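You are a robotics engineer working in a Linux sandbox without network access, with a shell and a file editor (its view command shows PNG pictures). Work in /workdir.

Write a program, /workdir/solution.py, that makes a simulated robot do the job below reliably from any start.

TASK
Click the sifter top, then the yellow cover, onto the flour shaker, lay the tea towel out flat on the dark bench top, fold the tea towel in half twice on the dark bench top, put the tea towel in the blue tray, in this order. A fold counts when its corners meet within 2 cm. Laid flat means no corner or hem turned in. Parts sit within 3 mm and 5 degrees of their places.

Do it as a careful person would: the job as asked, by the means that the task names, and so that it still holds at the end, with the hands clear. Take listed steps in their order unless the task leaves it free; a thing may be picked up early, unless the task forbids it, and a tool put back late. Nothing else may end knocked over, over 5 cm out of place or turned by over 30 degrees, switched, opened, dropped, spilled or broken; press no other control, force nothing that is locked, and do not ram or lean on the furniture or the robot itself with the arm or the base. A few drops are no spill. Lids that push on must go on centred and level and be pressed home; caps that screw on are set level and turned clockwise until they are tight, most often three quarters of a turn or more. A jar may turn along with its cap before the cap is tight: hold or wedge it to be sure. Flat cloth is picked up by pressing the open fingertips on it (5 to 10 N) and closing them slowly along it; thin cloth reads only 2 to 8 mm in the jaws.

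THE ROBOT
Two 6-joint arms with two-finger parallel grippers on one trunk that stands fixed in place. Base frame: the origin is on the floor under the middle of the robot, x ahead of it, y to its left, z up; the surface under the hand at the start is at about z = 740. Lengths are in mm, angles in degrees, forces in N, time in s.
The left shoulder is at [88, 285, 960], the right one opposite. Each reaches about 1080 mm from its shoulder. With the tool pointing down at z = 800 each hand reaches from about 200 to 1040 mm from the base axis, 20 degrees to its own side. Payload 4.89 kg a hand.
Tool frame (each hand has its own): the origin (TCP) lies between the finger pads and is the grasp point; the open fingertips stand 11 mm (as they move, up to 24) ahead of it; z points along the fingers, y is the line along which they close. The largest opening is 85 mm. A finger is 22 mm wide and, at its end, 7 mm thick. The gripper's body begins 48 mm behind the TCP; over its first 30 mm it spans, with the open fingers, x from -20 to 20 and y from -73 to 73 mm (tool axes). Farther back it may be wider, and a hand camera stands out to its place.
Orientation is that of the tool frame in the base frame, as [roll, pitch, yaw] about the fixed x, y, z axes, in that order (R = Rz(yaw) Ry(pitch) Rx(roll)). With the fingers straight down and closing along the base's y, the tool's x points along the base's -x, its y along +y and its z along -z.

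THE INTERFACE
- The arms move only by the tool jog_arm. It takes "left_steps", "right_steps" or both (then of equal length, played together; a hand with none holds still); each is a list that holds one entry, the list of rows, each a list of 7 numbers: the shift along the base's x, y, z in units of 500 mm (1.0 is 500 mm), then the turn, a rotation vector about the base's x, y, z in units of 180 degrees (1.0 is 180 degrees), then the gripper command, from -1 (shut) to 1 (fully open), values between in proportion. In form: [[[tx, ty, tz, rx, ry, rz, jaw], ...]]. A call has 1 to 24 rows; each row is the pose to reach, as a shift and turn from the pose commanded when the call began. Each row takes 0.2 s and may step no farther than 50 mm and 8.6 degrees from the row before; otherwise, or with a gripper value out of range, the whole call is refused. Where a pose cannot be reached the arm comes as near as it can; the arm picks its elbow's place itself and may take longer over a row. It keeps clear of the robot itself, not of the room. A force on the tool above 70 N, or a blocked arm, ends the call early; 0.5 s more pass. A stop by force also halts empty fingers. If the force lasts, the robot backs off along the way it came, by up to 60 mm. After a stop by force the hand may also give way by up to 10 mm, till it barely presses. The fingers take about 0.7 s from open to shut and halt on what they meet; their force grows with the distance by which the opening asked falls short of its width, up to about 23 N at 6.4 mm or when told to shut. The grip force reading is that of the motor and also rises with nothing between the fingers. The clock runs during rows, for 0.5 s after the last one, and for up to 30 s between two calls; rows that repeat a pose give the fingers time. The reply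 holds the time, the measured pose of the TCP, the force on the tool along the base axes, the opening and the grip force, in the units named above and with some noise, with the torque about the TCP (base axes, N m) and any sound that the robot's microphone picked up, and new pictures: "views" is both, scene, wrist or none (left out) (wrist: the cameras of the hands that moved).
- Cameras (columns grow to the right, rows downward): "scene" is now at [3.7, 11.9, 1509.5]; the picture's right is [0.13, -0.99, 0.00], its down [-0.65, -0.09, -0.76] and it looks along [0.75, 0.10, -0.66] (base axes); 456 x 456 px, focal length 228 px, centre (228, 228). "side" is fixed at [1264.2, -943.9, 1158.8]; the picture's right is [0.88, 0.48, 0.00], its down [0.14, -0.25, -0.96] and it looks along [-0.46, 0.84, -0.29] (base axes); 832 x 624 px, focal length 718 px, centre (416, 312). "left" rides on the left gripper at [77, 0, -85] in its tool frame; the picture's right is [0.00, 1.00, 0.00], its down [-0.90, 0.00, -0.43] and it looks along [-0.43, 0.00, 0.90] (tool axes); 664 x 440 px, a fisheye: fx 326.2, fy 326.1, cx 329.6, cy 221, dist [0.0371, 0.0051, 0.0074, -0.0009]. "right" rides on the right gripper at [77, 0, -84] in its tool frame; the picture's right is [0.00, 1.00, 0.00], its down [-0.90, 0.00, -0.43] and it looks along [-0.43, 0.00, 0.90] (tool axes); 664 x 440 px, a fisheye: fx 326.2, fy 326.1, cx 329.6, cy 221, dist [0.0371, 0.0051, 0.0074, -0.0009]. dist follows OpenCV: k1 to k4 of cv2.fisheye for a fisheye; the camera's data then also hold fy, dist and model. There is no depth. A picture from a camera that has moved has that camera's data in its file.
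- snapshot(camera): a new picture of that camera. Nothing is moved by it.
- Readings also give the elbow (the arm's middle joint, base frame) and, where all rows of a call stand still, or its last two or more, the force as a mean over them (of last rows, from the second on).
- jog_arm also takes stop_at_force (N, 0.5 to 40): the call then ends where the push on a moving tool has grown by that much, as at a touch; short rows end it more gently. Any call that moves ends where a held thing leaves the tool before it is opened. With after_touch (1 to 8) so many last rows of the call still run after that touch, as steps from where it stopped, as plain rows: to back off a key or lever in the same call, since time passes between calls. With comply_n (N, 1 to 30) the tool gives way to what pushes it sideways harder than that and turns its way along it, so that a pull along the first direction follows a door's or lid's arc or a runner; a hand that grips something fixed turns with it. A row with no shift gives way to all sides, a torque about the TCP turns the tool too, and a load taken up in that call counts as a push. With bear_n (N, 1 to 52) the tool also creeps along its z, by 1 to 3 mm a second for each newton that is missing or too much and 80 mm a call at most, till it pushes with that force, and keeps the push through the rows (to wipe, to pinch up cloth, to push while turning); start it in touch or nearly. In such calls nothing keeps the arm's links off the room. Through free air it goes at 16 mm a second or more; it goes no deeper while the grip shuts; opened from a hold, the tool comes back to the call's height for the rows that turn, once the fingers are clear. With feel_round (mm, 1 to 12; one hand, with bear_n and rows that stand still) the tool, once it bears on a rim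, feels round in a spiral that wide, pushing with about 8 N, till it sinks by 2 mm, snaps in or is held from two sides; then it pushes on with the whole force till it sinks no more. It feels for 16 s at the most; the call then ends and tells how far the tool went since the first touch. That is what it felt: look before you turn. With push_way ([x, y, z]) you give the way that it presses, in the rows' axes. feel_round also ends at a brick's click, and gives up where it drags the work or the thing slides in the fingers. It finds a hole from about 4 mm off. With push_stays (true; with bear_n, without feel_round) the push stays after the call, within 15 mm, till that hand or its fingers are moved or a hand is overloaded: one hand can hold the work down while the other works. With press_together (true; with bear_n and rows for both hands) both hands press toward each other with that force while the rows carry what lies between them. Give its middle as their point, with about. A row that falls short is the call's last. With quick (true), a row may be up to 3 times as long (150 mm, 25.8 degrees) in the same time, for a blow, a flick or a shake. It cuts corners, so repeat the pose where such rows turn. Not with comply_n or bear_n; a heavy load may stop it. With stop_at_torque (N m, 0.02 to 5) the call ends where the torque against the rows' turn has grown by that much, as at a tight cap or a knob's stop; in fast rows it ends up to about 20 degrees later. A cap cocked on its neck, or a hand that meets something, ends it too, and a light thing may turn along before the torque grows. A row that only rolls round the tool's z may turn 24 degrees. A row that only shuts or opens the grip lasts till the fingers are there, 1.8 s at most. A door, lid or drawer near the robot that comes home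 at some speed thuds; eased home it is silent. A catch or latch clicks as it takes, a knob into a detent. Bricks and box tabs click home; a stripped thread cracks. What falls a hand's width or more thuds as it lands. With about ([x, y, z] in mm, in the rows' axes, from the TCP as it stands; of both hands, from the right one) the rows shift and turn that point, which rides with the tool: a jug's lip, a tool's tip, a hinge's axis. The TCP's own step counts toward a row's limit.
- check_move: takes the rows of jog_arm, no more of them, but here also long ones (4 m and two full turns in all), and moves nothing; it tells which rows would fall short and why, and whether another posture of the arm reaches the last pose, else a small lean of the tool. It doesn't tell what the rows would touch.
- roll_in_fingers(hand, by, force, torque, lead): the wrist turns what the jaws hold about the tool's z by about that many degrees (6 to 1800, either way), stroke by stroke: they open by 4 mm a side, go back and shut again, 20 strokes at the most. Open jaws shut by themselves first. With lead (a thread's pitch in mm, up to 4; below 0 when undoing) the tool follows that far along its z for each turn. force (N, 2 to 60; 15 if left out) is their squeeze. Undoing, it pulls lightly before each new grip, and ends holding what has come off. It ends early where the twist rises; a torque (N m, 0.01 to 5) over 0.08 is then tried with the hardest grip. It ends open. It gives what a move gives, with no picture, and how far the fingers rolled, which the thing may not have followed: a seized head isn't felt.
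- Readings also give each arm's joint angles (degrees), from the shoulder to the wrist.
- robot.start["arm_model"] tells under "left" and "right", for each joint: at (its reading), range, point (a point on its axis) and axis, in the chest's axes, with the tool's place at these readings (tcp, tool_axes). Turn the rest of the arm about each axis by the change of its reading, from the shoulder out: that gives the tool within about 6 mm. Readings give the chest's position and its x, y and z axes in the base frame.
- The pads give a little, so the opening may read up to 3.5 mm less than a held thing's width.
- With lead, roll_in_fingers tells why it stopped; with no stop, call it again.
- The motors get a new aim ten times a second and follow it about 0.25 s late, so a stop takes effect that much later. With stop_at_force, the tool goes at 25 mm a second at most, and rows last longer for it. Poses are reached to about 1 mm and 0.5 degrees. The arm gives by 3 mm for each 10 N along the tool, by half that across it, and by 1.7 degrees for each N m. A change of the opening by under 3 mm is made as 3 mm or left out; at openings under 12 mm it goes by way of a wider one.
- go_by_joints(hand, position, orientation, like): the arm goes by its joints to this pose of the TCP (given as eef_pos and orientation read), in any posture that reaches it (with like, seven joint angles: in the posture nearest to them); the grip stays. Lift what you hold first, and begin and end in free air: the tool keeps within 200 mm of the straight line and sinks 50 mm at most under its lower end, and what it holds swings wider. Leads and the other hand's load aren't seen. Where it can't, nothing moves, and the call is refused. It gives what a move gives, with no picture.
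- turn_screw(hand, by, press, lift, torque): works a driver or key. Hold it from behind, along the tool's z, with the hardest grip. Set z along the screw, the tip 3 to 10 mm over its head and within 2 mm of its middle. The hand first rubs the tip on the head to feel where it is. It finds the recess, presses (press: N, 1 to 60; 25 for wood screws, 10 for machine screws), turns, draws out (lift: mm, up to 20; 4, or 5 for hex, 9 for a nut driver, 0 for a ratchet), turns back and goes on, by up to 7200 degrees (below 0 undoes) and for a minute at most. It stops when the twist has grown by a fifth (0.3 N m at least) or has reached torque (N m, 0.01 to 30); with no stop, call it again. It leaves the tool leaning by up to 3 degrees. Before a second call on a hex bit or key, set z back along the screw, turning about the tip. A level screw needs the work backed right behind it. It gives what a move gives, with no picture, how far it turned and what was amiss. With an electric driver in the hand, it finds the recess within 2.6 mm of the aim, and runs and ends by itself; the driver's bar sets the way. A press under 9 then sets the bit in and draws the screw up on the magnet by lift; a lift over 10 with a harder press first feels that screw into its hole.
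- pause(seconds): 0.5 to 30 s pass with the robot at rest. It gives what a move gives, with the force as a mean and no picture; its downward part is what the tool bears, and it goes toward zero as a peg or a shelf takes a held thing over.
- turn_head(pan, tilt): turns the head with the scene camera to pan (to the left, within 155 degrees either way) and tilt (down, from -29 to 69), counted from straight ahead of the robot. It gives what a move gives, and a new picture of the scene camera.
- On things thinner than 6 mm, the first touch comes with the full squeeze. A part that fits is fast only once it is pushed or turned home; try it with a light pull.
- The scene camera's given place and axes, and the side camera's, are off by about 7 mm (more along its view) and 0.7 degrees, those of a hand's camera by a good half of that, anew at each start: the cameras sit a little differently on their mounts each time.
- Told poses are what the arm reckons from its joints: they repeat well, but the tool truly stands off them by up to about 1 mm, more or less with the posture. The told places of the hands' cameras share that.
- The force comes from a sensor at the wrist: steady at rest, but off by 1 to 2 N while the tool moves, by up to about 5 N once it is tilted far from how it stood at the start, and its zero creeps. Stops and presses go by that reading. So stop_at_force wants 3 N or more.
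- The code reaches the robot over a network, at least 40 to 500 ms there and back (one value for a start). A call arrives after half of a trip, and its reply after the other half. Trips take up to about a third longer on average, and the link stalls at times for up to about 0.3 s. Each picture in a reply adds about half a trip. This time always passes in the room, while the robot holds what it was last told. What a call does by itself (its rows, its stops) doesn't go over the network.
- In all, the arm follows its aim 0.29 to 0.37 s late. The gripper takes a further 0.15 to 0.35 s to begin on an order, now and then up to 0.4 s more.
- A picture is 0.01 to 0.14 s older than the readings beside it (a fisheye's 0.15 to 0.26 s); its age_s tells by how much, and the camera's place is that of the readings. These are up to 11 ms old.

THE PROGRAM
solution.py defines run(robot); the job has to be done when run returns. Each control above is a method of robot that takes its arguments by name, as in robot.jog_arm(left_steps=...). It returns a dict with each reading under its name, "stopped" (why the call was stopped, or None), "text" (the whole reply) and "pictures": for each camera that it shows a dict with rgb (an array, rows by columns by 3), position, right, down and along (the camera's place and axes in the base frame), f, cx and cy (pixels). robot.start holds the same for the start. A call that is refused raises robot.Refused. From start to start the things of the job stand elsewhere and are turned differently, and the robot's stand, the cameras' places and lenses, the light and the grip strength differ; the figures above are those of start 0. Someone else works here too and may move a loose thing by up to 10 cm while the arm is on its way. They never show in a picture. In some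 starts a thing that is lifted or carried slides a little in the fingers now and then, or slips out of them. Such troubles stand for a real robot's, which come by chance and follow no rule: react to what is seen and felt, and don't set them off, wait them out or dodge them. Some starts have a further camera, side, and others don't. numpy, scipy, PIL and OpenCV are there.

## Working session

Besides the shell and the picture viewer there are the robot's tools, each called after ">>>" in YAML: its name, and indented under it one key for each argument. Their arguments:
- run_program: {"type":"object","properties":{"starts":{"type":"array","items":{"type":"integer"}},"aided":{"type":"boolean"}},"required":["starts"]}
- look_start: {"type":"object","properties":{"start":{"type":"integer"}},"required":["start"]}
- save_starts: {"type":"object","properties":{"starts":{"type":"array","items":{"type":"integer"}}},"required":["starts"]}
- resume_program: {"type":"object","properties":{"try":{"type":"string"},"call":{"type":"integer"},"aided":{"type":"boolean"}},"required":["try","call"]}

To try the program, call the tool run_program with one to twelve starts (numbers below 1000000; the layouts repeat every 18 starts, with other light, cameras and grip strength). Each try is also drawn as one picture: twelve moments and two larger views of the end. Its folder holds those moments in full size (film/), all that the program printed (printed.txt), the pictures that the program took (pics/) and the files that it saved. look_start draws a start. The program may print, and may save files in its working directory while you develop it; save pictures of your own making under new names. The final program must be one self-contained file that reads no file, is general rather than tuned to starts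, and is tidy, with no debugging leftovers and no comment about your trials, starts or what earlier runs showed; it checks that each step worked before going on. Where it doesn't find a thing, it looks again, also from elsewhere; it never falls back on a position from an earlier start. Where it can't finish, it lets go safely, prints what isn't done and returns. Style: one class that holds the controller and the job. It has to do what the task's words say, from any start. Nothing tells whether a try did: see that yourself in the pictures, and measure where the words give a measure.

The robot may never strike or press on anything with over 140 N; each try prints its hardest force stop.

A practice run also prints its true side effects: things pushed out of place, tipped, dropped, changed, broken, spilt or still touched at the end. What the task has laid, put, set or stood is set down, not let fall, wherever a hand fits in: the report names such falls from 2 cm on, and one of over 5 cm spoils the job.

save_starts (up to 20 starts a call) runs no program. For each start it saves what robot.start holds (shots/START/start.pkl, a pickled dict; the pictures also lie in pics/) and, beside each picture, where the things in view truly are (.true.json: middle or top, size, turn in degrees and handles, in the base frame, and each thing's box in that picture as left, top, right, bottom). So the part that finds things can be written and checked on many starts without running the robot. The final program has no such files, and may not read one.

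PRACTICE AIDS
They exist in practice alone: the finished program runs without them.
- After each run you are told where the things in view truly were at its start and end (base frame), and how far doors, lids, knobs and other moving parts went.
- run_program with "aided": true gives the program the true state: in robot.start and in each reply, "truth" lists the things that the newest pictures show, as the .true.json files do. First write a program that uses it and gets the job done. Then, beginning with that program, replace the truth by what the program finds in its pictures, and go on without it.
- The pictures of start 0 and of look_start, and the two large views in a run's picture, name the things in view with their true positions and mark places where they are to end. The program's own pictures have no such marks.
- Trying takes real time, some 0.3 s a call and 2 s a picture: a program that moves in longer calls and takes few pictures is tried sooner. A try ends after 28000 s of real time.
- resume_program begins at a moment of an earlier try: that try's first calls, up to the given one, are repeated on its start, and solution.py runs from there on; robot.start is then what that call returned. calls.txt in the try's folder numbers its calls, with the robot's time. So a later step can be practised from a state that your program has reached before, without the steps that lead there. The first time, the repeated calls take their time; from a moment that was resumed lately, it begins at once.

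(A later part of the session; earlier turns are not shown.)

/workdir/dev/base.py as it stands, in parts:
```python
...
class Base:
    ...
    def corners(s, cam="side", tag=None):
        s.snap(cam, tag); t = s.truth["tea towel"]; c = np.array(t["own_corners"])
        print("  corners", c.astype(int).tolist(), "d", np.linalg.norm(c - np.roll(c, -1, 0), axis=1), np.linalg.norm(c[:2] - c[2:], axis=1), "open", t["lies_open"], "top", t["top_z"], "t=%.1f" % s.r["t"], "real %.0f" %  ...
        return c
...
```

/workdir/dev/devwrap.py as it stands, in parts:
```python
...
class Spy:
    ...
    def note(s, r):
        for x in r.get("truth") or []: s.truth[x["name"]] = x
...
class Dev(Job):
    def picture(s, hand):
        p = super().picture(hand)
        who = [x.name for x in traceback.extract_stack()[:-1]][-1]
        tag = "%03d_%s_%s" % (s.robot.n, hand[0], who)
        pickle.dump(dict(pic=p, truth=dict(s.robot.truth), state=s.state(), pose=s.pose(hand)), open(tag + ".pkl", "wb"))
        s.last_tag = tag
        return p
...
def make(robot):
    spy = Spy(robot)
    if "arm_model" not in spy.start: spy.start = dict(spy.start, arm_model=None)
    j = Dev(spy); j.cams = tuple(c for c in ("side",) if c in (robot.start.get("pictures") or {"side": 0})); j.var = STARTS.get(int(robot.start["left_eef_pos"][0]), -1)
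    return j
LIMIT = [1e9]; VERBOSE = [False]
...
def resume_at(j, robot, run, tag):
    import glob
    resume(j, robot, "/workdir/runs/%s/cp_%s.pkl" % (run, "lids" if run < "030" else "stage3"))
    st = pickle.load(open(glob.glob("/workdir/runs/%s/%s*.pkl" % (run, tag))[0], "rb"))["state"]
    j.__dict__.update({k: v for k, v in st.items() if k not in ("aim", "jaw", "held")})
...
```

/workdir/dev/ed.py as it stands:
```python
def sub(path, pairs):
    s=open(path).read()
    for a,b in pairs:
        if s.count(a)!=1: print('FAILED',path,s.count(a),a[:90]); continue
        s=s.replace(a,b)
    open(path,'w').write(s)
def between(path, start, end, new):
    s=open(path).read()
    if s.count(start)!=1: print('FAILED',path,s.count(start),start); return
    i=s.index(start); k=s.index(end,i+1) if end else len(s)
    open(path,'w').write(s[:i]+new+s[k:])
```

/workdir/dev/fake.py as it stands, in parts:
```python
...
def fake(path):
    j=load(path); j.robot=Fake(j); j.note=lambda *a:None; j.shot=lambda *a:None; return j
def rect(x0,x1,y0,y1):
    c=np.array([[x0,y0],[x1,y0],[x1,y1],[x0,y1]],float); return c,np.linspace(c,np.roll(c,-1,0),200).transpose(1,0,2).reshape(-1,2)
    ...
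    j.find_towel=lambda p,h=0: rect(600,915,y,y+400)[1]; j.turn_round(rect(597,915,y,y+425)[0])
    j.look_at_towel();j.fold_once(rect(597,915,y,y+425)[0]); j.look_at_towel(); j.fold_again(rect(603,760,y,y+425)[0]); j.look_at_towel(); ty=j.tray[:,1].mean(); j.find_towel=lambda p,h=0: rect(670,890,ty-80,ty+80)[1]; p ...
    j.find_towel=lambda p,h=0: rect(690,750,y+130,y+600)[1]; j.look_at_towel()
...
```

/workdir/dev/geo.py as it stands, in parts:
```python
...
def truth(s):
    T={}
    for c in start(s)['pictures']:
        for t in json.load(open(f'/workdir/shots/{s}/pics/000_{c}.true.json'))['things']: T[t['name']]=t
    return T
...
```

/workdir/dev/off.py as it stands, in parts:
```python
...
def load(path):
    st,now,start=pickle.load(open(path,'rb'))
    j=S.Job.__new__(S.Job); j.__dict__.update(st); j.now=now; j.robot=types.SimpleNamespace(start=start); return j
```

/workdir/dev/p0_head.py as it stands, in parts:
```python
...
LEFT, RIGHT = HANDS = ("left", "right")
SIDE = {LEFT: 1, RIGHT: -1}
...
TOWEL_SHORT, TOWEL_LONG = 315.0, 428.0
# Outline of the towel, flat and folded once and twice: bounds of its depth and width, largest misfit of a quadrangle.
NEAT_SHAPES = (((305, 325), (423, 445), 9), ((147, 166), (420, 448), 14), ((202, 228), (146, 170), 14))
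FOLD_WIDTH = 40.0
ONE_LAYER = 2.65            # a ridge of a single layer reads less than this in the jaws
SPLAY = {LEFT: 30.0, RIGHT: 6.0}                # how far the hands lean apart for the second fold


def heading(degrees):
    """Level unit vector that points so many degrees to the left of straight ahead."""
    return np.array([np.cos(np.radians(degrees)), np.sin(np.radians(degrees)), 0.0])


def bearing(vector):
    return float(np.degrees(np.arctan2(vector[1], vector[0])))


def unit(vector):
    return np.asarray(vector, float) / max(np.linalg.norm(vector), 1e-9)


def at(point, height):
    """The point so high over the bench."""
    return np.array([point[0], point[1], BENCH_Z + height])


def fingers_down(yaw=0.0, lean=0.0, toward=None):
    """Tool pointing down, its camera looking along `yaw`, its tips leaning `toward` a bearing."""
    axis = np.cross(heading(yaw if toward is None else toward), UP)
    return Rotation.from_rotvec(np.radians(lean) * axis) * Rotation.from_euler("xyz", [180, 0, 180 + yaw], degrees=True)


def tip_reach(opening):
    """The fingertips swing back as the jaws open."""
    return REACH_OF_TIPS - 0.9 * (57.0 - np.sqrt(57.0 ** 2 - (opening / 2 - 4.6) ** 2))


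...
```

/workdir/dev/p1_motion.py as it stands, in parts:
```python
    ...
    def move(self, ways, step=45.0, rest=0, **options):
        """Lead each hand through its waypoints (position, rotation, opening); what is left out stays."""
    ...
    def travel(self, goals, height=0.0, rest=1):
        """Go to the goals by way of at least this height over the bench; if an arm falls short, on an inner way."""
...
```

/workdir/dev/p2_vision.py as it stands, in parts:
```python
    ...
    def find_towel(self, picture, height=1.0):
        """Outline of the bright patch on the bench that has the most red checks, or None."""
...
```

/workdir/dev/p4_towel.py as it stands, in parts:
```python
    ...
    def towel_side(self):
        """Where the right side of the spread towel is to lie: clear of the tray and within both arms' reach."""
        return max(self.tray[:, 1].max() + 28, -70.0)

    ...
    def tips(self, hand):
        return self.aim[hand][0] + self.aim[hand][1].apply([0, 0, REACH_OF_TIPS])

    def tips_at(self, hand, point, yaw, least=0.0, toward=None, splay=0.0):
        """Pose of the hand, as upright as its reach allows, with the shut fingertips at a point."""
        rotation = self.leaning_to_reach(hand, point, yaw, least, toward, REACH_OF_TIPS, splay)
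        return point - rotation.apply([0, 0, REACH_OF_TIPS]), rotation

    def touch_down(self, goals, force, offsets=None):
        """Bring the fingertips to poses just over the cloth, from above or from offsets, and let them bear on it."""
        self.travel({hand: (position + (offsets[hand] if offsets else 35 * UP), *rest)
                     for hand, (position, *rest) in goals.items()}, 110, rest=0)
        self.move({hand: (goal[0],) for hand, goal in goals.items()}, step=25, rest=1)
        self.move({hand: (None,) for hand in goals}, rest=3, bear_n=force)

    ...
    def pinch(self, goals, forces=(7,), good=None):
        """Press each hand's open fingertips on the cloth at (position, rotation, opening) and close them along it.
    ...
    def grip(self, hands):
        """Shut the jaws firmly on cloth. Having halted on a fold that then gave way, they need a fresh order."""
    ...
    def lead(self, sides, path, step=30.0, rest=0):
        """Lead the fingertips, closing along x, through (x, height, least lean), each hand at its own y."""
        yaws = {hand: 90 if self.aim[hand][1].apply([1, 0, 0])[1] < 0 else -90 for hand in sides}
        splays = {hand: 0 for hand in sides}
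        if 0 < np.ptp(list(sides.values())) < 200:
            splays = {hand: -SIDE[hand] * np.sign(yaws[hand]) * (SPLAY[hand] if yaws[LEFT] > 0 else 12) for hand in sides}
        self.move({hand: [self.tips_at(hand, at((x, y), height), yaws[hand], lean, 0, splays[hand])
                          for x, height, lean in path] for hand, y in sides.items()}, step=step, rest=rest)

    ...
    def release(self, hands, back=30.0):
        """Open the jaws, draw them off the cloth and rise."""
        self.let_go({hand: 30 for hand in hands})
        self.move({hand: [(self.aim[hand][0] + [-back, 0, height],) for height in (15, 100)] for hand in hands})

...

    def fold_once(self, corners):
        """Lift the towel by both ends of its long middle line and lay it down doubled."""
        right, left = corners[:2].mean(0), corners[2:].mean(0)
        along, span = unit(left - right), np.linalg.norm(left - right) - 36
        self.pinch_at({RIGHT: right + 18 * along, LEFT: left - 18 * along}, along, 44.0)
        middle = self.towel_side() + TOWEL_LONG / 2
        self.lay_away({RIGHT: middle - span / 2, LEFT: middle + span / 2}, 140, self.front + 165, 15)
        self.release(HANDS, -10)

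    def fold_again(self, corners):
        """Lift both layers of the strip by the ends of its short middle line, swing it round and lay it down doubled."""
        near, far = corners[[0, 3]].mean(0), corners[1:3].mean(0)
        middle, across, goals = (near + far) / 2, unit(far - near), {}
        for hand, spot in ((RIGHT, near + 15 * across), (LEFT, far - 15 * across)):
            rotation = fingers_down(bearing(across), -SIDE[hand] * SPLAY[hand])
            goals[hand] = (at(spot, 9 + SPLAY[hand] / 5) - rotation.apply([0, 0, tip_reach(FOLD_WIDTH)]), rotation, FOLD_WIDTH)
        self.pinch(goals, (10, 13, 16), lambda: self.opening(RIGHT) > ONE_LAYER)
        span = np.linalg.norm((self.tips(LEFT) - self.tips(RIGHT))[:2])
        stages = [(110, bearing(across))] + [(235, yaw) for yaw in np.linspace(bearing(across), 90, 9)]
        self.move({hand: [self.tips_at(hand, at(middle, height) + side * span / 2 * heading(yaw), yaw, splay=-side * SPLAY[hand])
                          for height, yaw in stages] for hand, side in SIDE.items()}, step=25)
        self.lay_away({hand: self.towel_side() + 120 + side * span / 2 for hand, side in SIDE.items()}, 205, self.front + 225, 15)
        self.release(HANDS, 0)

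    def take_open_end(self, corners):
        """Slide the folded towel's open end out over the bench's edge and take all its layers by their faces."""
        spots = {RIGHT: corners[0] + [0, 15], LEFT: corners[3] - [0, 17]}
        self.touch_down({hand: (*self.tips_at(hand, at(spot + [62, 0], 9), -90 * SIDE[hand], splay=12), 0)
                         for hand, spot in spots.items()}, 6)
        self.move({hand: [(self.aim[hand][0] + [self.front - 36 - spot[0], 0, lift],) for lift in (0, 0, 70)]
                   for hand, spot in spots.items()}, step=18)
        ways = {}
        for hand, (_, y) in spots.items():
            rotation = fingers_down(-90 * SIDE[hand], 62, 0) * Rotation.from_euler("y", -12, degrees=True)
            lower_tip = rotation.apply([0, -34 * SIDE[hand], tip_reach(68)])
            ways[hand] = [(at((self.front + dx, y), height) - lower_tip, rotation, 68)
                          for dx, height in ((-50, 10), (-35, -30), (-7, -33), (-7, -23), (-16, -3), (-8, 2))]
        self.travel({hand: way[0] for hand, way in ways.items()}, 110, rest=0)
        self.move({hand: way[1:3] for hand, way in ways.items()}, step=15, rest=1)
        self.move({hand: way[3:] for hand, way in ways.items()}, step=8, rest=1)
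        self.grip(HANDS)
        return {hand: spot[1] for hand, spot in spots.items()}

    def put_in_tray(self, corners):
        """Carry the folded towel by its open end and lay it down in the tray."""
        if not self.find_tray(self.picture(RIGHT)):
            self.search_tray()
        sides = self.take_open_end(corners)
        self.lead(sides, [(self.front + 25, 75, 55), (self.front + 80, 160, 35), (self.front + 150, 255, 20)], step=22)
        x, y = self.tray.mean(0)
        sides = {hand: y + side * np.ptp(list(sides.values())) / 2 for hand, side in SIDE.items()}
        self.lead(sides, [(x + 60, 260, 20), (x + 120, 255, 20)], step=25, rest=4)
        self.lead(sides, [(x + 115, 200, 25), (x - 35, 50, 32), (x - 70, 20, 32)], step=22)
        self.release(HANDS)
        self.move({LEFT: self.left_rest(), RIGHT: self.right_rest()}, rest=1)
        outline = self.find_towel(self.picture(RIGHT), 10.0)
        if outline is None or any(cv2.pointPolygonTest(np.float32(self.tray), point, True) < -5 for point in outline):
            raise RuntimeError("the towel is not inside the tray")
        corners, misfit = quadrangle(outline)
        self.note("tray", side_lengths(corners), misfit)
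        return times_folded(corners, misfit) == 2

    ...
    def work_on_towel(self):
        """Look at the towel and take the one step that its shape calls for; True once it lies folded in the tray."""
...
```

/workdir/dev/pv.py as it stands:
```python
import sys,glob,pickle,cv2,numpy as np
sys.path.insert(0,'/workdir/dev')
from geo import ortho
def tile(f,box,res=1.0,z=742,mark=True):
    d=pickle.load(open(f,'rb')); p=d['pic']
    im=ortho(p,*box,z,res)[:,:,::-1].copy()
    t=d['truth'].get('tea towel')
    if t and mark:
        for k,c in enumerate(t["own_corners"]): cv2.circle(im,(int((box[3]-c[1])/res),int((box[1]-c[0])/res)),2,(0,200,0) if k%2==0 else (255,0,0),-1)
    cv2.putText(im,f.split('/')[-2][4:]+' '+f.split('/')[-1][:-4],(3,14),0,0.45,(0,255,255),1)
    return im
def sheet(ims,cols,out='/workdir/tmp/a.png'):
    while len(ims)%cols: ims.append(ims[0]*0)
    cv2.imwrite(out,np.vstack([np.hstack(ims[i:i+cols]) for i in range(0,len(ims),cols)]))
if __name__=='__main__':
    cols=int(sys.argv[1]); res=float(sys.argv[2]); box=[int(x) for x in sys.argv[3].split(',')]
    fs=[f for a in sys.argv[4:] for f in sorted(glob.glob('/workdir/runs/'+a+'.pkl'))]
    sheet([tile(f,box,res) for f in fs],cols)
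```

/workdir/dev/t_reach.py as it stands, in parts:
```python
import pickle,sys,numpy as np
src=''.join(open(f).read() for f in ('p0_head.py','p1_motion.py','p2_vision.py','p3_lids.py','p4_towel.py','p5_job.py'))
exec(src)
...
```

View /workdir/tmp/a.png

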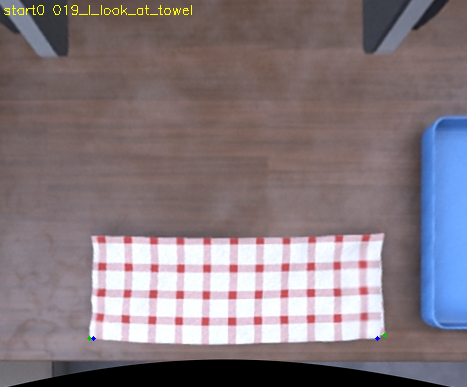

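```bash
cd /workdir/dev; cat > e1.py <<'E'
from ed import *
sub('p0_head.py',[
("((147, 166), (420, 448), 14)","((420, 448), (147, 166), 14)"),
("FOLD_WIDTH = 40.0\n",""),
("SPLAY = {LEFT: 30.0, RIGHT: 6.0}                # how far the hands lean apart for the second fold\n",""),
])
sub('p4_towel.py',[
("""        splays = {hand: 0 for hand in sides}
        if 0 < np.ptp(list(sides.values())) < 200:
            splays = {hand: -SIDE[hand] * np.sign(yaws[hand]) * (SPLAY[hand] if yaws[LEFT] > 0 else 12) for hand in sides}
        self.move({hand: [self.tips_at(hand, at((x, y), height), yaws[hand], lean, 0, splays[hand])
""","""        splay = 12 if 0 < np.ptp(list(sides.values())) < 200 else 0
        self.move({hand: [self.tips_at(hand, at((x, y), height), yaws[hand], lean, 0, splay)
"""),
("        sides = self.take_open_end(corners)\n        self.lead(sides, [(self.front + 25, 75, 55), (self.front + 80, 160, 35), (self.front + 150, 255, 20)], step=22)\n",
 "        sides = self.take_near_end(corners)\n"),
("    def take_open_end(self, corners):\n        \"\"\"Slide the folded towel's open end out over the bench's edge and take all its layers by their faces.\"\"\"",
 "    def take_near_end(self, corners):\n        \"\"\"Slide the folded towel's near end out over the bench's edge, take all its layers by their faces and lift it.\"\"\""),
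("        self.grip(HANDS)\n        return {hand: spot[1] for hand, spot in spots.items()}\n",
 """        self.grip(HANDS)
        self.shot("grip")
        sides = {hand: spot[1] for hand, spot in spots.items()}
        self.lead(sides, [(self.front + 25, 75, 55), (self.front + 80, 160, 35), (self.front + 150, 255, 20)], step=22)
        return sides
"""),
])
between('p4_towel.py',"    def fold_once(self","    def take_near_end(",'''    def fold_once(self, corners):
        """Lift the towel by both ends of its long middle line, swing it round and lay it down doubled."""
        right, left = corners[:2].mean(0), corners[2:].mean(0)
        middle, along, half = (left + right) / 2, unit(left - right), np.linalg.norm(left - right) / 2 - 18
        yaw, goals = bearing(along), {}
        for hand, lean in ((RIGHT, 0), (LEFT, 18)):
            rotation = fingers_down(yaw, lean)
            goals[hand] = (at(middle + SIDE[hand] * half * along, 8 + lean / 5) - rotation.apply([0, 0, tip_reach(44)]), rotation, 44)
        self.pinch(goals)
        x, y = self.front + 15 + TOWEL_LONG / 2, self.towel_side()

        def carry(stages, **options):
            self.move({LEFT: [self.tips_at(LEFT, at(centre, height) + half * heading(yaw), yaw, splay=18) for centre, height, yaw in stages],
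                       RIGHT: [self.tips_at(RIGHT, at(centre, height) - half * heading(yaw), yaw, 12, 90) for centre, height, yaw in stages]},
                      **options)

        swing = [(middle + ([x, y + 5] - middle) * share, 200, yaw * (1 - share)) for share in np.linspace(0, 1, 9)]
        carry([(middle, 100, yaw), *swing, ((x, y + 5), 165, 0)], step=25, rest=4)
        self.shot("hang")
        carry([((x, y + 70), 125, 0), ((x, y + 195), 40, 0), ((x, y + 225), 12, 0)], step=20)
        self.shot("down")
        self.release(HANDS, 0)

    def fold_again(self, corners):
        """Let the strip hang by one end, draw its other end in over the bench's edge and lay the held end onto that."""
        sides = self.take_near_end(corners)
        self.lead(sides, [(self.front + 130, 430, 10), (self.front - 30, 440, 0)], step=25, rest=4)
        self.shot("hang")
        self.lead(sides, [(self.front - 30, 320, 0), (self.front + 345, 140, 20)], step=25)
        self.shot("drawn")
        self.lead(sides, [(self.front + 240, 175, 20), (self.front + 150, 120, 25)], step=22, rest=1)
        self.shot("back")
        outline = self.find_towel(self.picture(RIGHT), 3.0)
        if outline is None:
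            raise RuntimeError("the towel's free end is not to be seen")
        x, y = outline[outline.sum(1).argmin()]
        self.note("free", x, y)
        sides = {hand: y + 15 + side - sides[RIGHT] for hand, side in sides.items()}
        self.lead(sides, [(x + 60, 45, 32), (x + 32, 16, 35)], step=18, rest=1)
        self.shot("placed")
        self.release(HANDS)

''')
E
python3 e1.py
cat >> devwrap.py <<'E'
def corners_now(j, tag):
    c = np.array(j.robot.truth["tea towel"]["own_corners"]) - [0, 0, 740]
    print("   ", tag, c.round().astype(int).tolist(), "top", j.robot.truth["tea towel"]["top_z"] - 740, "tips", [(j.tips(h) - [0, 0, 740]).round().astype(int).tolist() for h in HANDS], file=j.robot.notes, flush=True)
E
sed -i 's/if t and VERBOSE\[0\]: print.*/if t and VERBOSE[0]: corners_now(s, tag)/' devwrap.py
cat > r9.py <<'E'
def run(robot):
    j = make(robot); VERBOSE[0] = True; j.cams = ("side",)
    try:
        resume_at(j, robot, "017_start0", "126")
        j.folds = None
        for _ in range(4):
            if j.work_on_towel(): break
            if j.folds is None: break
    except Exception:
        print(traceback.format_exc()[-400:], file=j.robot.notes, flush=True)
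E
python3 - <<'E'
s=open('/workdir/dev/fake.py').read()
s=s.replace("j.fold_again(rect(603,760,y,y+425)[0])","j.find_towel=lambda p,h=0: rect(600,800,y+70,y+227)[1]; j.fold_again(rect(590,1020,y+70,y+227)[0])")
open('/workdir/dev/fake.py','w').write(s)
E
./mk.sh p0_head.py p1_motion.py p2_vision.py p3_lids.py p4_towel.py p5_job.py devwrap.py r9.py; python3 fake.py 2>&1 | tail
```

```text
ok
013_start0 -70.0
True
013_start2 -0.08497923242452998
True
```

>>> resume_program:
  try: "017_start0"
  call: 126
  aided: true

```text
start 0: the program ran to its end; ended at 441 s after 91 calls; force stops 0; side effects: none; picture: runs/046_start0/film.png
truly, at the start (base frame, mm): flour shaker middle [653.0, 537.0, 784.0], turned -114.0 degrees; sifter top middle [682.0, 343.0, 751.0], turned 150.0 degrees; shaker cover middle [765.0, 599.0, 747.0], turned 11.0 degrees; tea towel middle [860.0, 106.0, 760.0], its own corners [[804.0, 229.0, 741.0], [800.0, 120.0, 741.0], [970.0, 1.0, 741.0], [823.0, 46.0, 773.0]], 20% lying open; dark bench top top [885.0, 100.0, 740.0], turned -90.0 degrees; linen tray top [780.0, -245.0, 744.0], turned -90.0 degrees; blue tray middle [780.0, -245.0, 755.0], turned -90.0 degrees
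truly, at the end (base frame, mm): flour shaker middle [926.0, 571.0, 784.0], turned -115.0 degrees; sifter top middle [926.0, 571.0, 831.0], turned 147.0 degrees; shaker cover middle [926.0, 571.0, 841.0], turned 12.0 degrees; tea towel middle [645.0, 144.0, 748.0], its own corners [[585.0, -24.0, 758.0], [772.0, -14.0, 741.0], [592.0, 338.0, 770.0], [581.0, 344.0, 772.0]], 45% lying open; dark bench top top [885.0, 100.0, 740.0], turned -90.0 degrees; linen tray top [780.0, -245.0, 744.0], turned -90.0 degrees; blue tray middle [780.0, -245.0, 755.0], turned -90.0 degrees
```

```bash
cd /workdir/dev; cat ../runs/046_start0/notes.txt | cut -c1-220; ls ../runs/046_start0/*.jpg; cat sh.py
```

```text
look #3 t252 0 [313,431,314,427] 4 | open 0.97 top 9 sides [311 426 311 426]
CHECKPOINT flat call 3 t=252 real 11
pinch #8 t265 [23,23] [23,23] 
    hang [[588, -72, 18], [599, -59, 18], [1029, -78, 24], [1020, -79, 21]] top 176.0 tips [[1002, -65, 161], [610, -66, 160]]
    down [[585, 16, 5], [591, 24, 1], [1026, 17, 1], [1016, 14, 2]] top 26.0 tips [[1003, 155, 12], [610, 155, 12]]
look #19 t288 1 [437,154,431,157] 7 | open 0.50 top 15 gaps [10, 11, 424, 430, 434, 440]
CHECKPOINT f1 call 19 t=288 real 206
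pinch #27 t306 [28,23] [23,23] 
    grip [[562, 27, 44], [576, 34, 21], [979, 11, 1], [970, 8, 2]] top 47.0 tips [[592, 145, 29], [592, 24, 29]]
    hang [[548, 27, 473], [533, 30, 458], [557, 23, 34], [560, 18, 42]] top 473.0 tips [[548, 147, 440], [548, 22, 440]]
    drawn [[911, 27, 171], [903, 30, 151], [596, 17, 2], [602, 11, 1]] top 171.0 tips [[922, 147, 140], [922, 22, 140]]
    back [[712, 28, 150], [706, 30, 129], [596, 17, 2], [602, 11, 1]] top 150.0 tips [[727, 148, 120], [727, 22, 120]]
free #36 t323 596 20 
    placed [[609, 40, 44], [607, 43, 22], [596, 16, 2], [602, 11, 1]] top 44.0 tips [[628, 159, 16], [629, 35, 16]]
look #43 t335 None [213,160,216,170] 6 | open 0.27 top 23 gaps [10, 16, 23, 24, 30, 31]
pinch #48 t346 [48,16] 
trail #54 t361 426 | open 0.39 top 33
pinch #62 t384 [37,22] 
again #62 t384 
pinch #69 t397 [21,23] 
trail #75 t411 383 | open 0.46 top 53
pinch #80 t421 [23,22] 
stretch #84 t427 133 True 379 
    hang [[944, -36, 253], [998, -28, 172], [967, 314, 317], [963, 324, 333]] top 333.0 tips [[968, 330, 316], [968, -41, 315]]
    down [[601, -34, 12], [771, -18, 1], [617, 316, 14], [612, 325, 30]] top 47.0 tips [[618, 331, 12], [618, -40, 12]]
../runs/046_start0/s012_hang.jpg
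../runs/046_start0/s014_down.jpg
../runs/046_start0/s028_grip.jpg
../runs/046_start0/s031_hang.jpg
../runs/046_start0/s033_drawn.jpg
../runs/046_start0/s035_back.jpg
../runs/046_start0/s038_placed.jpg
../runs/046_start0/s087_hang.jpg
../runs/046_start0/s089_down.jpg
import sys,glob,cv2,numpy as np
cols=int(sys.argv[1]); x0,x1,y0,y1=[int(v) for v in sys.argv[2].split(',')]; sc=float(sys.argv[3])
fs=[f for a in sys.argv[4:] for f in sorted(glob.glob('/workdir/runs/'+a+'*.jpg'))]
ims=[]
for f in fs:
    im=cv2.resize(cv2.imread(f)[y0:y1,x0:x1],None,fx=sc,fy=sc,interpolation=cv2.INTER_AREA); cv2.putText(im,f.split('/')[-2][4:]+' '+f.split('/')[-1][:-4],(3,14),0,0.45,(0,255,255),1); ims.append(im)
while len(ims)%cols: ims.append(ims[0]*0)
cv2.imwrite('/workdir/tmp/b.png',np.vstack([np.hstack(ims[i:i+cols]) for i in range(0,len(ims),cols)]))
```

```bash
cd /workdir/dev; python3 sh.py 3 230,730,150,520 1.0 '046_start0/s01' '046_start0/s02' '046_start0/s03'; python3 - <<'E'
import pickle,glob,numpy as np,cv2
for tag in ('019','036','043'):
    f=glob.glob(f'/workdir/runs/046_start0/{tag}_*.pkl')[0]; d=pickle.load(open(f,'rb')); print(tag,np.array(d['truth']['tea towel']['own_corners'])-[0,0,740])
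    if tag=='036': cv2.imwrite('/workdir/tmp/c.png',d['pic']['rgb'][:,:,::-1])
E
python3 pv.py 3 1.0 560,1080,-40,240 '046_start0/019*' '046_start0/036*' '046_start0/043*'
```

```text
019 [[5.860e+02 1.500e+01 5.000e+00]
 [5.920e+02 2.400e+01 1.000e+00]
 [1.026e+03 1.700e+01 1.000e+00]
 [1.016e+03 1.400e+01 2.000e+00]]
036 [[712.  28. 150.]
 [706.  30. 129.]
 [596.  17.   2.]
 [602.  11.   1.]]
043 [[592.  34.  19.]
 [592.  39.   3.]
 [594.  16.   2.]
 [602.  10.   1.]]
```

View /workdir/tmp/b.png

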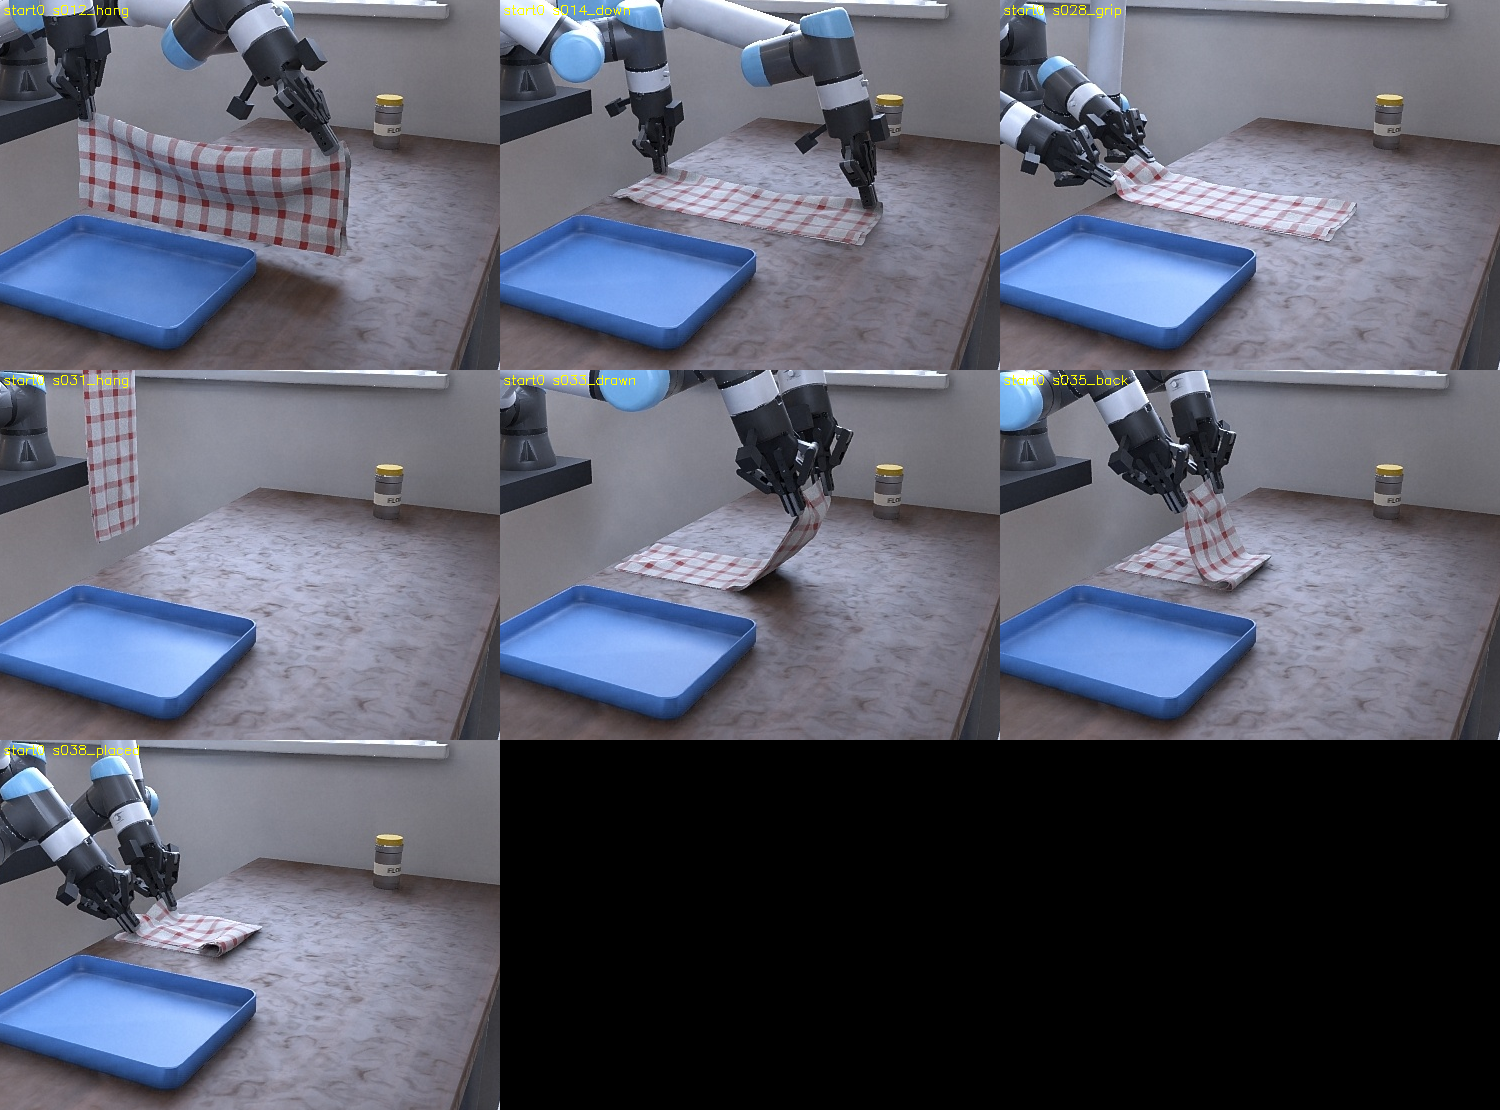

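View /workdir/tmp/a.png

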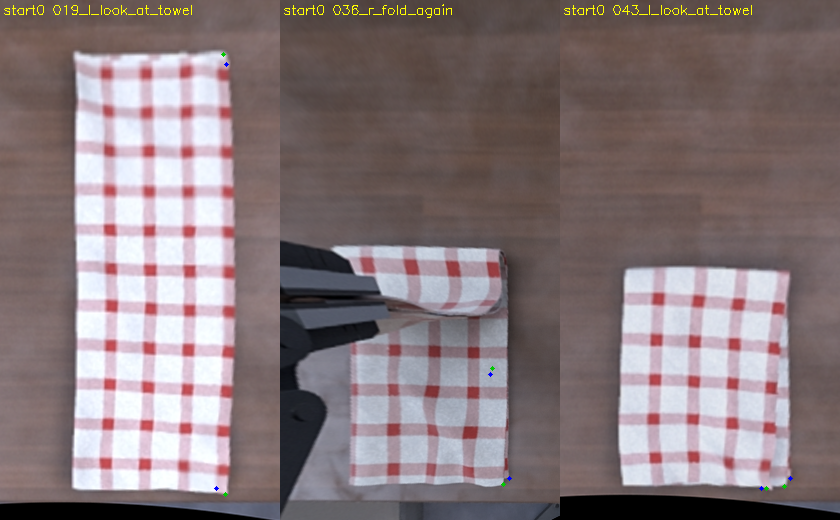

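```bash
cd /workdir/dev; cat > e2.py <<'E'
from ed import *
between('p4_towel.py',"    def take_near_end(self","    def put_in_tray(",'''    def near_end(self):
        """Where the towel's near end lies on the bench: its x at the right corner, and the y of its two sides."""
        outline = self.find_towel(self.picture(RIGHT), 3.0)
        if outline is None:
            raise RuntimeError("the towel's near end is not to be seen")
        end = outline[outline[:, 0] < outline[:, 0].min() + 30]
        right, left = end[:, 1].min(), end[:, 1].max()
        self.note("end", end[end[:, 1] < right + 40, 0].min(), right, left)
        return end[end[:, 1] < right + 40, 0].min(), right, left

    def take_near_end(self, corners):
        """Slide the folded towel's near end out over the bench's edge, take all its layers by their faces and lift it."""
        spots = {RIGHT: corners[0] + [0, 28], LEFT: corners[3] - [0, 28]}
        self.touch_down({hand: (*self.tips_at(hand, at(spot + [62, 0], 9), -90 * SIDE[hand], splay=15), 0)
                         for hand, spot in spots.items()}, 6)
        self.shot("touch")
        self.move({hand: [(self.aim[hand][0] + [self.front - 36 - spot[0], 0, lift],) for lift in (0, 0, 70)]
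                   for hand, spot in spots.items()}, step=18)
        self.lead({hand: spot[1] for hand, spot in spots.items()}, [(self.front - 55, 110, 25)], step=45, rest=1)
        _, right, left = self.near_end()
        self.shot("slid")
        sides, ways = {RIGHT: right + GRIP_INSET, LEFT: left - GRIP_INSET}, {}
        if not 90 < sides[LEFT] - sides[RIGHT] < 150:
            raise RuntimeError("the towel's end lies askew")
        for hand, y in sides.items():
            rotation = fingers_down(-90 * SIDE[hand], 62, 0) * Rotation.from_euler("y", -12, degrees=True)
            lower_tip = rotation.apply([0, -34 * SIDE[hand], tip_reach(68)])
            ways[hand] = [(at((self.front + dx, y), height) - lower_tip, rotation, 68)
                          for dx, height in ((-50, 10), (-35, -30), (-7, -33), (-7, -23), (-16, -3), (-8, 2))]
        self.travel({hand: way[0] for hand, way in ways.items()}, 110, rest=0)
        self.move({hand: way[1:3] for hand, way in ways.items()}, step=15, rest=1)
        self.move({hand: way[3:] for hand, way in ways.items()}, step=8, rest=1)
        self.shot("scoop")
        self.grip(HANDS)
        self.shot("grip")
        self.lead(sides, [(self.front + 25, 75, 55), (self.front + 80, 160, 35), (self.front + 150, 255, 20)], step=22)
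        return sides

''')
sub('p4_towel.py',[
("""        outline = self.find_towel(self.picture(RIGHT), 3.0)
        if outline is None:
            raise RuntimeError("the towel's free end is not to be seen")
        x, y = outline[outline.sum(1).argmin()]
        self.note("free", x, y)
        sides = {hand: y + 15 + side - sides[RIGHT] for hand, side in sides.items()}
        self.lead(sides, [(x + 60, 45, 32), (x + 32, 16, 35)], step=18, rest=1)
""","""        x, right, _ = self.near_end()
        sides = {hand: right + GRIP_INSET + y - sides[RIGHT] for hand, y in sides.items()}
        self.lead(sides, [(x + 64, 45, 32), (x + 36, 16, 35)], step=18, rest=1)
"""),
('        self.shot("placed")\n        self.release(HANDS)\n','        self.shot("placed")\n        self.release(HANDS)\n        self.shot("released")\n'),
('        self.shot("hang")\n        self.lead(sides, [(self.front - 30, 320, 0), (self.front + 345, 140, 20)], step=25)\n        self.shot("drawn")\n        self.lead(sides, [(self.front + 240, 175, 20), (self.front + 150, 120, 25)], step=22, rest=1)\n        self.shot("back")\n',
 '        self.lead(sides, [(self.front - 30, 320, 0), (self.front + 350, 140, 20)], step=25)\n        self.lead(sides, [(self.front + 240, 175, 20), (self.front + 150, 120, 25)], step=22, rest=1)\n        self.shot("back")\n'),
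])
sub('p0_head.py',[("ONE_LAYER = 2.65 ","GRIP_INSET = 20.0           # from the folded towel's sides to the middle of the fingers that take its end\nONE_LAYER = 2.65 ")])
sub('fake.py',[("rect(670,890,ty-80,ty+80)[1]; print(j.put","rect(670,890,ty-80,ty+80)[1]; j.near_end=lambda:(590,y+70,y+227); print(j.put")])
E
python3 e2.py
cat > r9.py <<'E'
def run(robot):
    j = make(robot); VERBOSE[0] = True; j.cams = ("side",); LIMIT[0] = 0
    try:
        resume_at(j, robot, "017_start0", "126")
        j.folds = None
        for _ in range(4):
            if j.work_on_towel(): break
        corners_now(j, "end")
    except Exception:
        print(traceback.format_exc()[-100:], file=j.robot.notes, flush=True)
E
./mk.sh p0_head.py p1_motion.py p2_vision.py p3_lids.py p4_towel.py p5_job.py devwrap.py r9.py; python3 fake.py 2>&1 | tail
```

```text
ok
013_start0 -70.0
True
013_start2 -0.08497923242452998
True
```

>>> resume_program:
  try: "017_start0"
  call: 126
  aided: true

```text
start 0: the program ran to its end; ended at 299 s after 27 calls; force stops 0; side effects: none; picture: runs/047_start0/film.png
truly, at the start (base frame, mm): flour shaker middle [653.0, 537.0, 784.0], turned -114.0 degrees; sifter top middle [682.0, 343.0, 751.0], turned 150.0 degrees; shaker cover middle [765.0, 599.0, 747.0], turned 11.0 degrees; tea towel middle [860.0, 106.0, 760.0], its own corners [[804.0, 229.0, 741.0], [800.0, 120.0, 741.0], [970.0, 1.0, 741.0], [823.0, 46.0, 773.0]], 20% lying open; dark bench top top [885.0, 100.0, 740.0], turned -90.0 degrees; linen tray top [780.0, -245.0, 744.0], turned -90.0 degrees; blue tray middle [780.0, -245.0, 755.0], turned -90.0 degrees
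truly, at the end (base frame, mm): flour shaker middle [926.0, 571.0, 784.0], turned -115.0 degrees; sifter top middle [926.0, 571.0, 831.0], turned 147.0 degrees; shaker cover middle [926.0, 571.0, 841.0], turned 12.0 degrees; tea towel middle [759.0, 86.0, 742.0], its own corners [[551.0, 14.0, 716.0], [570.0, 23.0, 711.0], [978.0, 15.0, 742.0], [970.0, 9.0, 741.0]], 49% lying open; dark bench top top [885.0, 100.0, 740.0], turned -90.0 degrees; linen tray top [780.0, -245.0, 744.0], turned -90.0 degrees; blue tray middle [780.0, -245.0, 755.0], turned -90.0 degrees
```

```bash
cd /workdir/dev; cat ../runs/047_start0/notes.txt | cut -c1-220; ls ../runs/047_start0/*.pkl
```

```text
look #3 t252 0 [313,430,314,428] 5 | open 0.97 top 9 sides [311 426 311 426]
CHECKPOINT flat call 3 t=252 real 5
pinch #8 t265 [23,22] [23,23] 
    hang [[590, -71, 18], [601, -59, 18], [1028, -26, 39], [1021, -47, 29]] top 174.0 tips [[1002, -64, 161], [609, -65, 161]]
    down [[587, 15, 6], [595, 23, 1], [1028, 20, 1], [1021, 14, 1]] top 26.0 tips [[1003, 155, 12], [610, 155, 12]]
look #19 t288 1 [437,150,431,156] 10 | open 0.49 top 16 gaps [9, 11, 426, 433, 433, 440]
CHECKPOINT f1 call 19 t=288 real 86
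    touch [[589, 14, 6], [596, 22, 1], [1028, 21, 2], [1021, 14, 1]] top 16.0 tips [[656, 135, 5], [655, 37, 5]]
end #26 t298 580 14 137 
    slid [[551, 14, -24], [570, 23, -29], [978, 15, 2], [970, 9, 1]] top 14.0 tips [[522, 136, 106], [522, 37, 107]]
r_end
    raise RuntimeError("the towel's end lies askew")
RuntimeError: the towel's end lies askew

../runs/047_start0/003_l_look_at_towel.pkl
../runs/047_start0/019_l_look_at_towel.pkl
../runs/047_start0/026_r_near_end.pkl
../runs/047_start0/cp_f1.pkl
../runs/047_start0/cp_flat.pkl
```

```bash
cd /workdir/dev; python3 - <<'E'
import pickle,glob,numpy as np,cv2
d=pickle.load(open('/workdir/runs/047_start0/026_r_near_end.pkl','rb')); im=d['pic']['rgb'][:,:,::-1].copy()
cs=cv2.findContours(d['pic']['clear'],cv2.RETR_LIST,cv2.CHAIN_APPROX_NONE)[0]; cv2.drawContours(im,cs,-1,(0,255,0),1)
s=cv2.imread(glob.glob('/workdir/runs/047_start0/s*slid.jpg')[0])[170:610,200:700]
cv2.imwrite('/workdir/tmp/c.png',np.hstack([im,s]))
E
```

```text
(no output)
```

View /workdir/tmp/c.png

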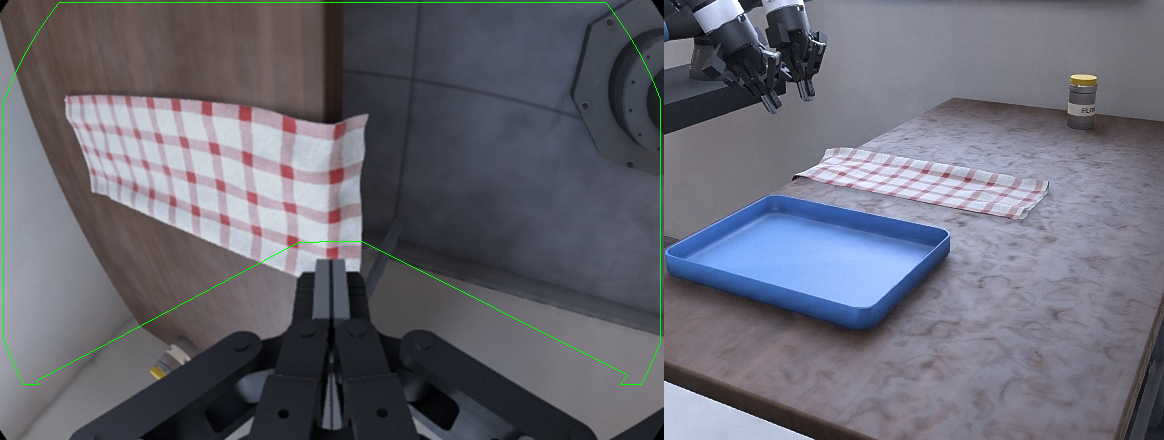

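```bash
cd /workdir/dev; cat > e3.py <<'E'
from ed import *
between('p4_towel.py',"    def near_end(self","    def take_near_end(",'''    def near_corner(self):
        """Where the near end and the right side of the folded towel meet on the bench."""
        outline = self.find_towel(self.picture(RIGHT), 3.0)
        if outline is None:
            raise RuntimeError("the towel's near end is not to be seen")
        y = outline[outline[:, 0] < outline[:, 0].min() + 30, 1].min()
        self.note("end", outline[outline[:, 1] < y + 40, 0].min(), y)
        return outline[outline[:, 1] < y + 40, 0].min(), y

''')
sub('p4_towel.py',[
("""        _, right, left = self.near_end()
        self.shot("slid")
        sides, ways = {RIGHT: right + GRIP_INSET, LEFT: left - GRIP_INSET}, {}
        if not 90 < sides[LEFT] - sides[RIGHT] < 150:
            raise RuntimeError("the towel's end lies askew")
""","""        _, right = self.near_corner()
        self.shot("slid")
        sides, ways = {RIGHT: right + GRIP_INSET, LEFT: right + TOWEL_SHORT / 2 - GRIP_INSET - 3}, {}
"""),
("x, right, _ = self.near_end()","x, right = self.near_corner()"),
])
sub('fake.py',[("j.near_end=lambda:(590,y+70,y+227)","j.near_corner=lambda:(590,y+70)")])
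E
python3 e3.py
./mk.sh p0_head.py p1_motion.py p2_vision.py p3_lids.py p4_towel.py p5_job.py devwrap.py r9.py; python3 fake.py 2>&1 | tail
```

```text
ok
013_start0 -70.0
True
013_start2 -0.08497923242452998
True
```

>>> resume_program:
  try: "017_start0"
  call: 126
  aided: true

```text
start 0: the program ran to its end; ended at 287 s after 19 calls; force stops 0; side effects: none; picture: runs/048_start0/film.png
truly, at the start (base frame, mm): flour shaker middle [653.0, 537.0, 784.0], turned -114.0 degrees; sifter top middle [682.0, 343.0, 751.0], turned 150.0 degrees; shaker cover middle [765.0, 599.0, 747.0], turned 11.0 degrees; tea towel middle [860.0, 106.0, 760.0], its own corners [[804.0, 229.0, 741.0], [800.0, 120.0, 741.0], [970.0, 1.0, 741.0], [823.0, 46.0, 773.0]], 20% lying open; dark bench top top [885.0, 100.0, 740.0], turned -90.0 degrees; linen tray top [780.0, -245.0, 744.0], turned -90.0 degrees; blue tray middle [780.0, -245.0, 755.0], turned -90.0 degrees
truly, at the end (base frame, mm): flour shaker middle [926.0, 571.0, 784.0], turned -115.0 degrees; sifter top middle [926.0, 571.0, 831.0], turned 147.0 degrees; shaker cover middle [926.0, 571.0, 841.0], turned 12.0 degrees; tea towel middle [808.0, 88.0, 743.0], its own corners [[589.0, 13.0, 745.0], [596.0, 25.0, 741.0], [1029.0, 21.0, 741.0], [1021.0, 15.0, 741.0]], 48% lying open; dark bench top top [885.0, 100.0, 740.0], turned -90.0 degrees; linen tray top [780.0, -245.0, 744.0], turned -90.0 degrees; blue tray middle [780.0, -245.0, 755.0], turned -90.0 degrees
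```

```bash
cd /workdir/dev; cat ../runs/048_start0/notes.txt | cut -c1-220; ls ../runs/048_start0/*.pkl
```

```text
look #3 t252 0 [313,431,314,427] 4 | open 0.97 top 9 sides [311 426 311 426]
CHECKPOINT flat call 3 t=252 real 7
pinch #8 t263 [23,23] [23,23] 
    hang [[589, -69, 18], [600, -56, 18], [1027, -26, 38], [1019, -39, 29]] top 174.0 tips [[1002, -64, 161], [609, -65, 161]]
    down [[588, 15, 5], [595, 26, 1], [1029, 21, 1], [1021, 15, 1]] top 27.0 tips [[1003, 155, 12], [610, 155, 12]]
look #19 t287 None [438,143,433,158] 12 | open 0.48 top 26 gaps [10, 14, 425, 432, 433, 440]
                                                    ^^^^^^^^^^^^^^^^^^^^^^^^^^^
TimeoutError: limit

../runs/048_start0/003_l_look_at_towel.pkl
../runs/048_start0/019_l_look_at_towel.pkl
../runs/048_start0/cp_flat.pkl
```

```bash
cd /workdir/dev; python3 pv.py 3 1.0 560,1080,-40,240 '047_start0/019*' '048_start0/019*';  python3 sh.py 2 230,730,150,520 1.2 '047_start0/s01' '048_start0/s01'; python3 -c "
import cv2,numpy as np
a=cv2.imread('/workdir/tmp/a.png')[:,:560]; b=cv2.imread('/workdir/tmp/b.png'); a=np.vstack([a,np.zeros((b.shape[0]-a.shape[0],a.shape[1],3),np.uint8)]); cv2.imwrite('/workdir/tmp/c.png',np.hstack([a,b]))"
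```

```text
(no output)
```

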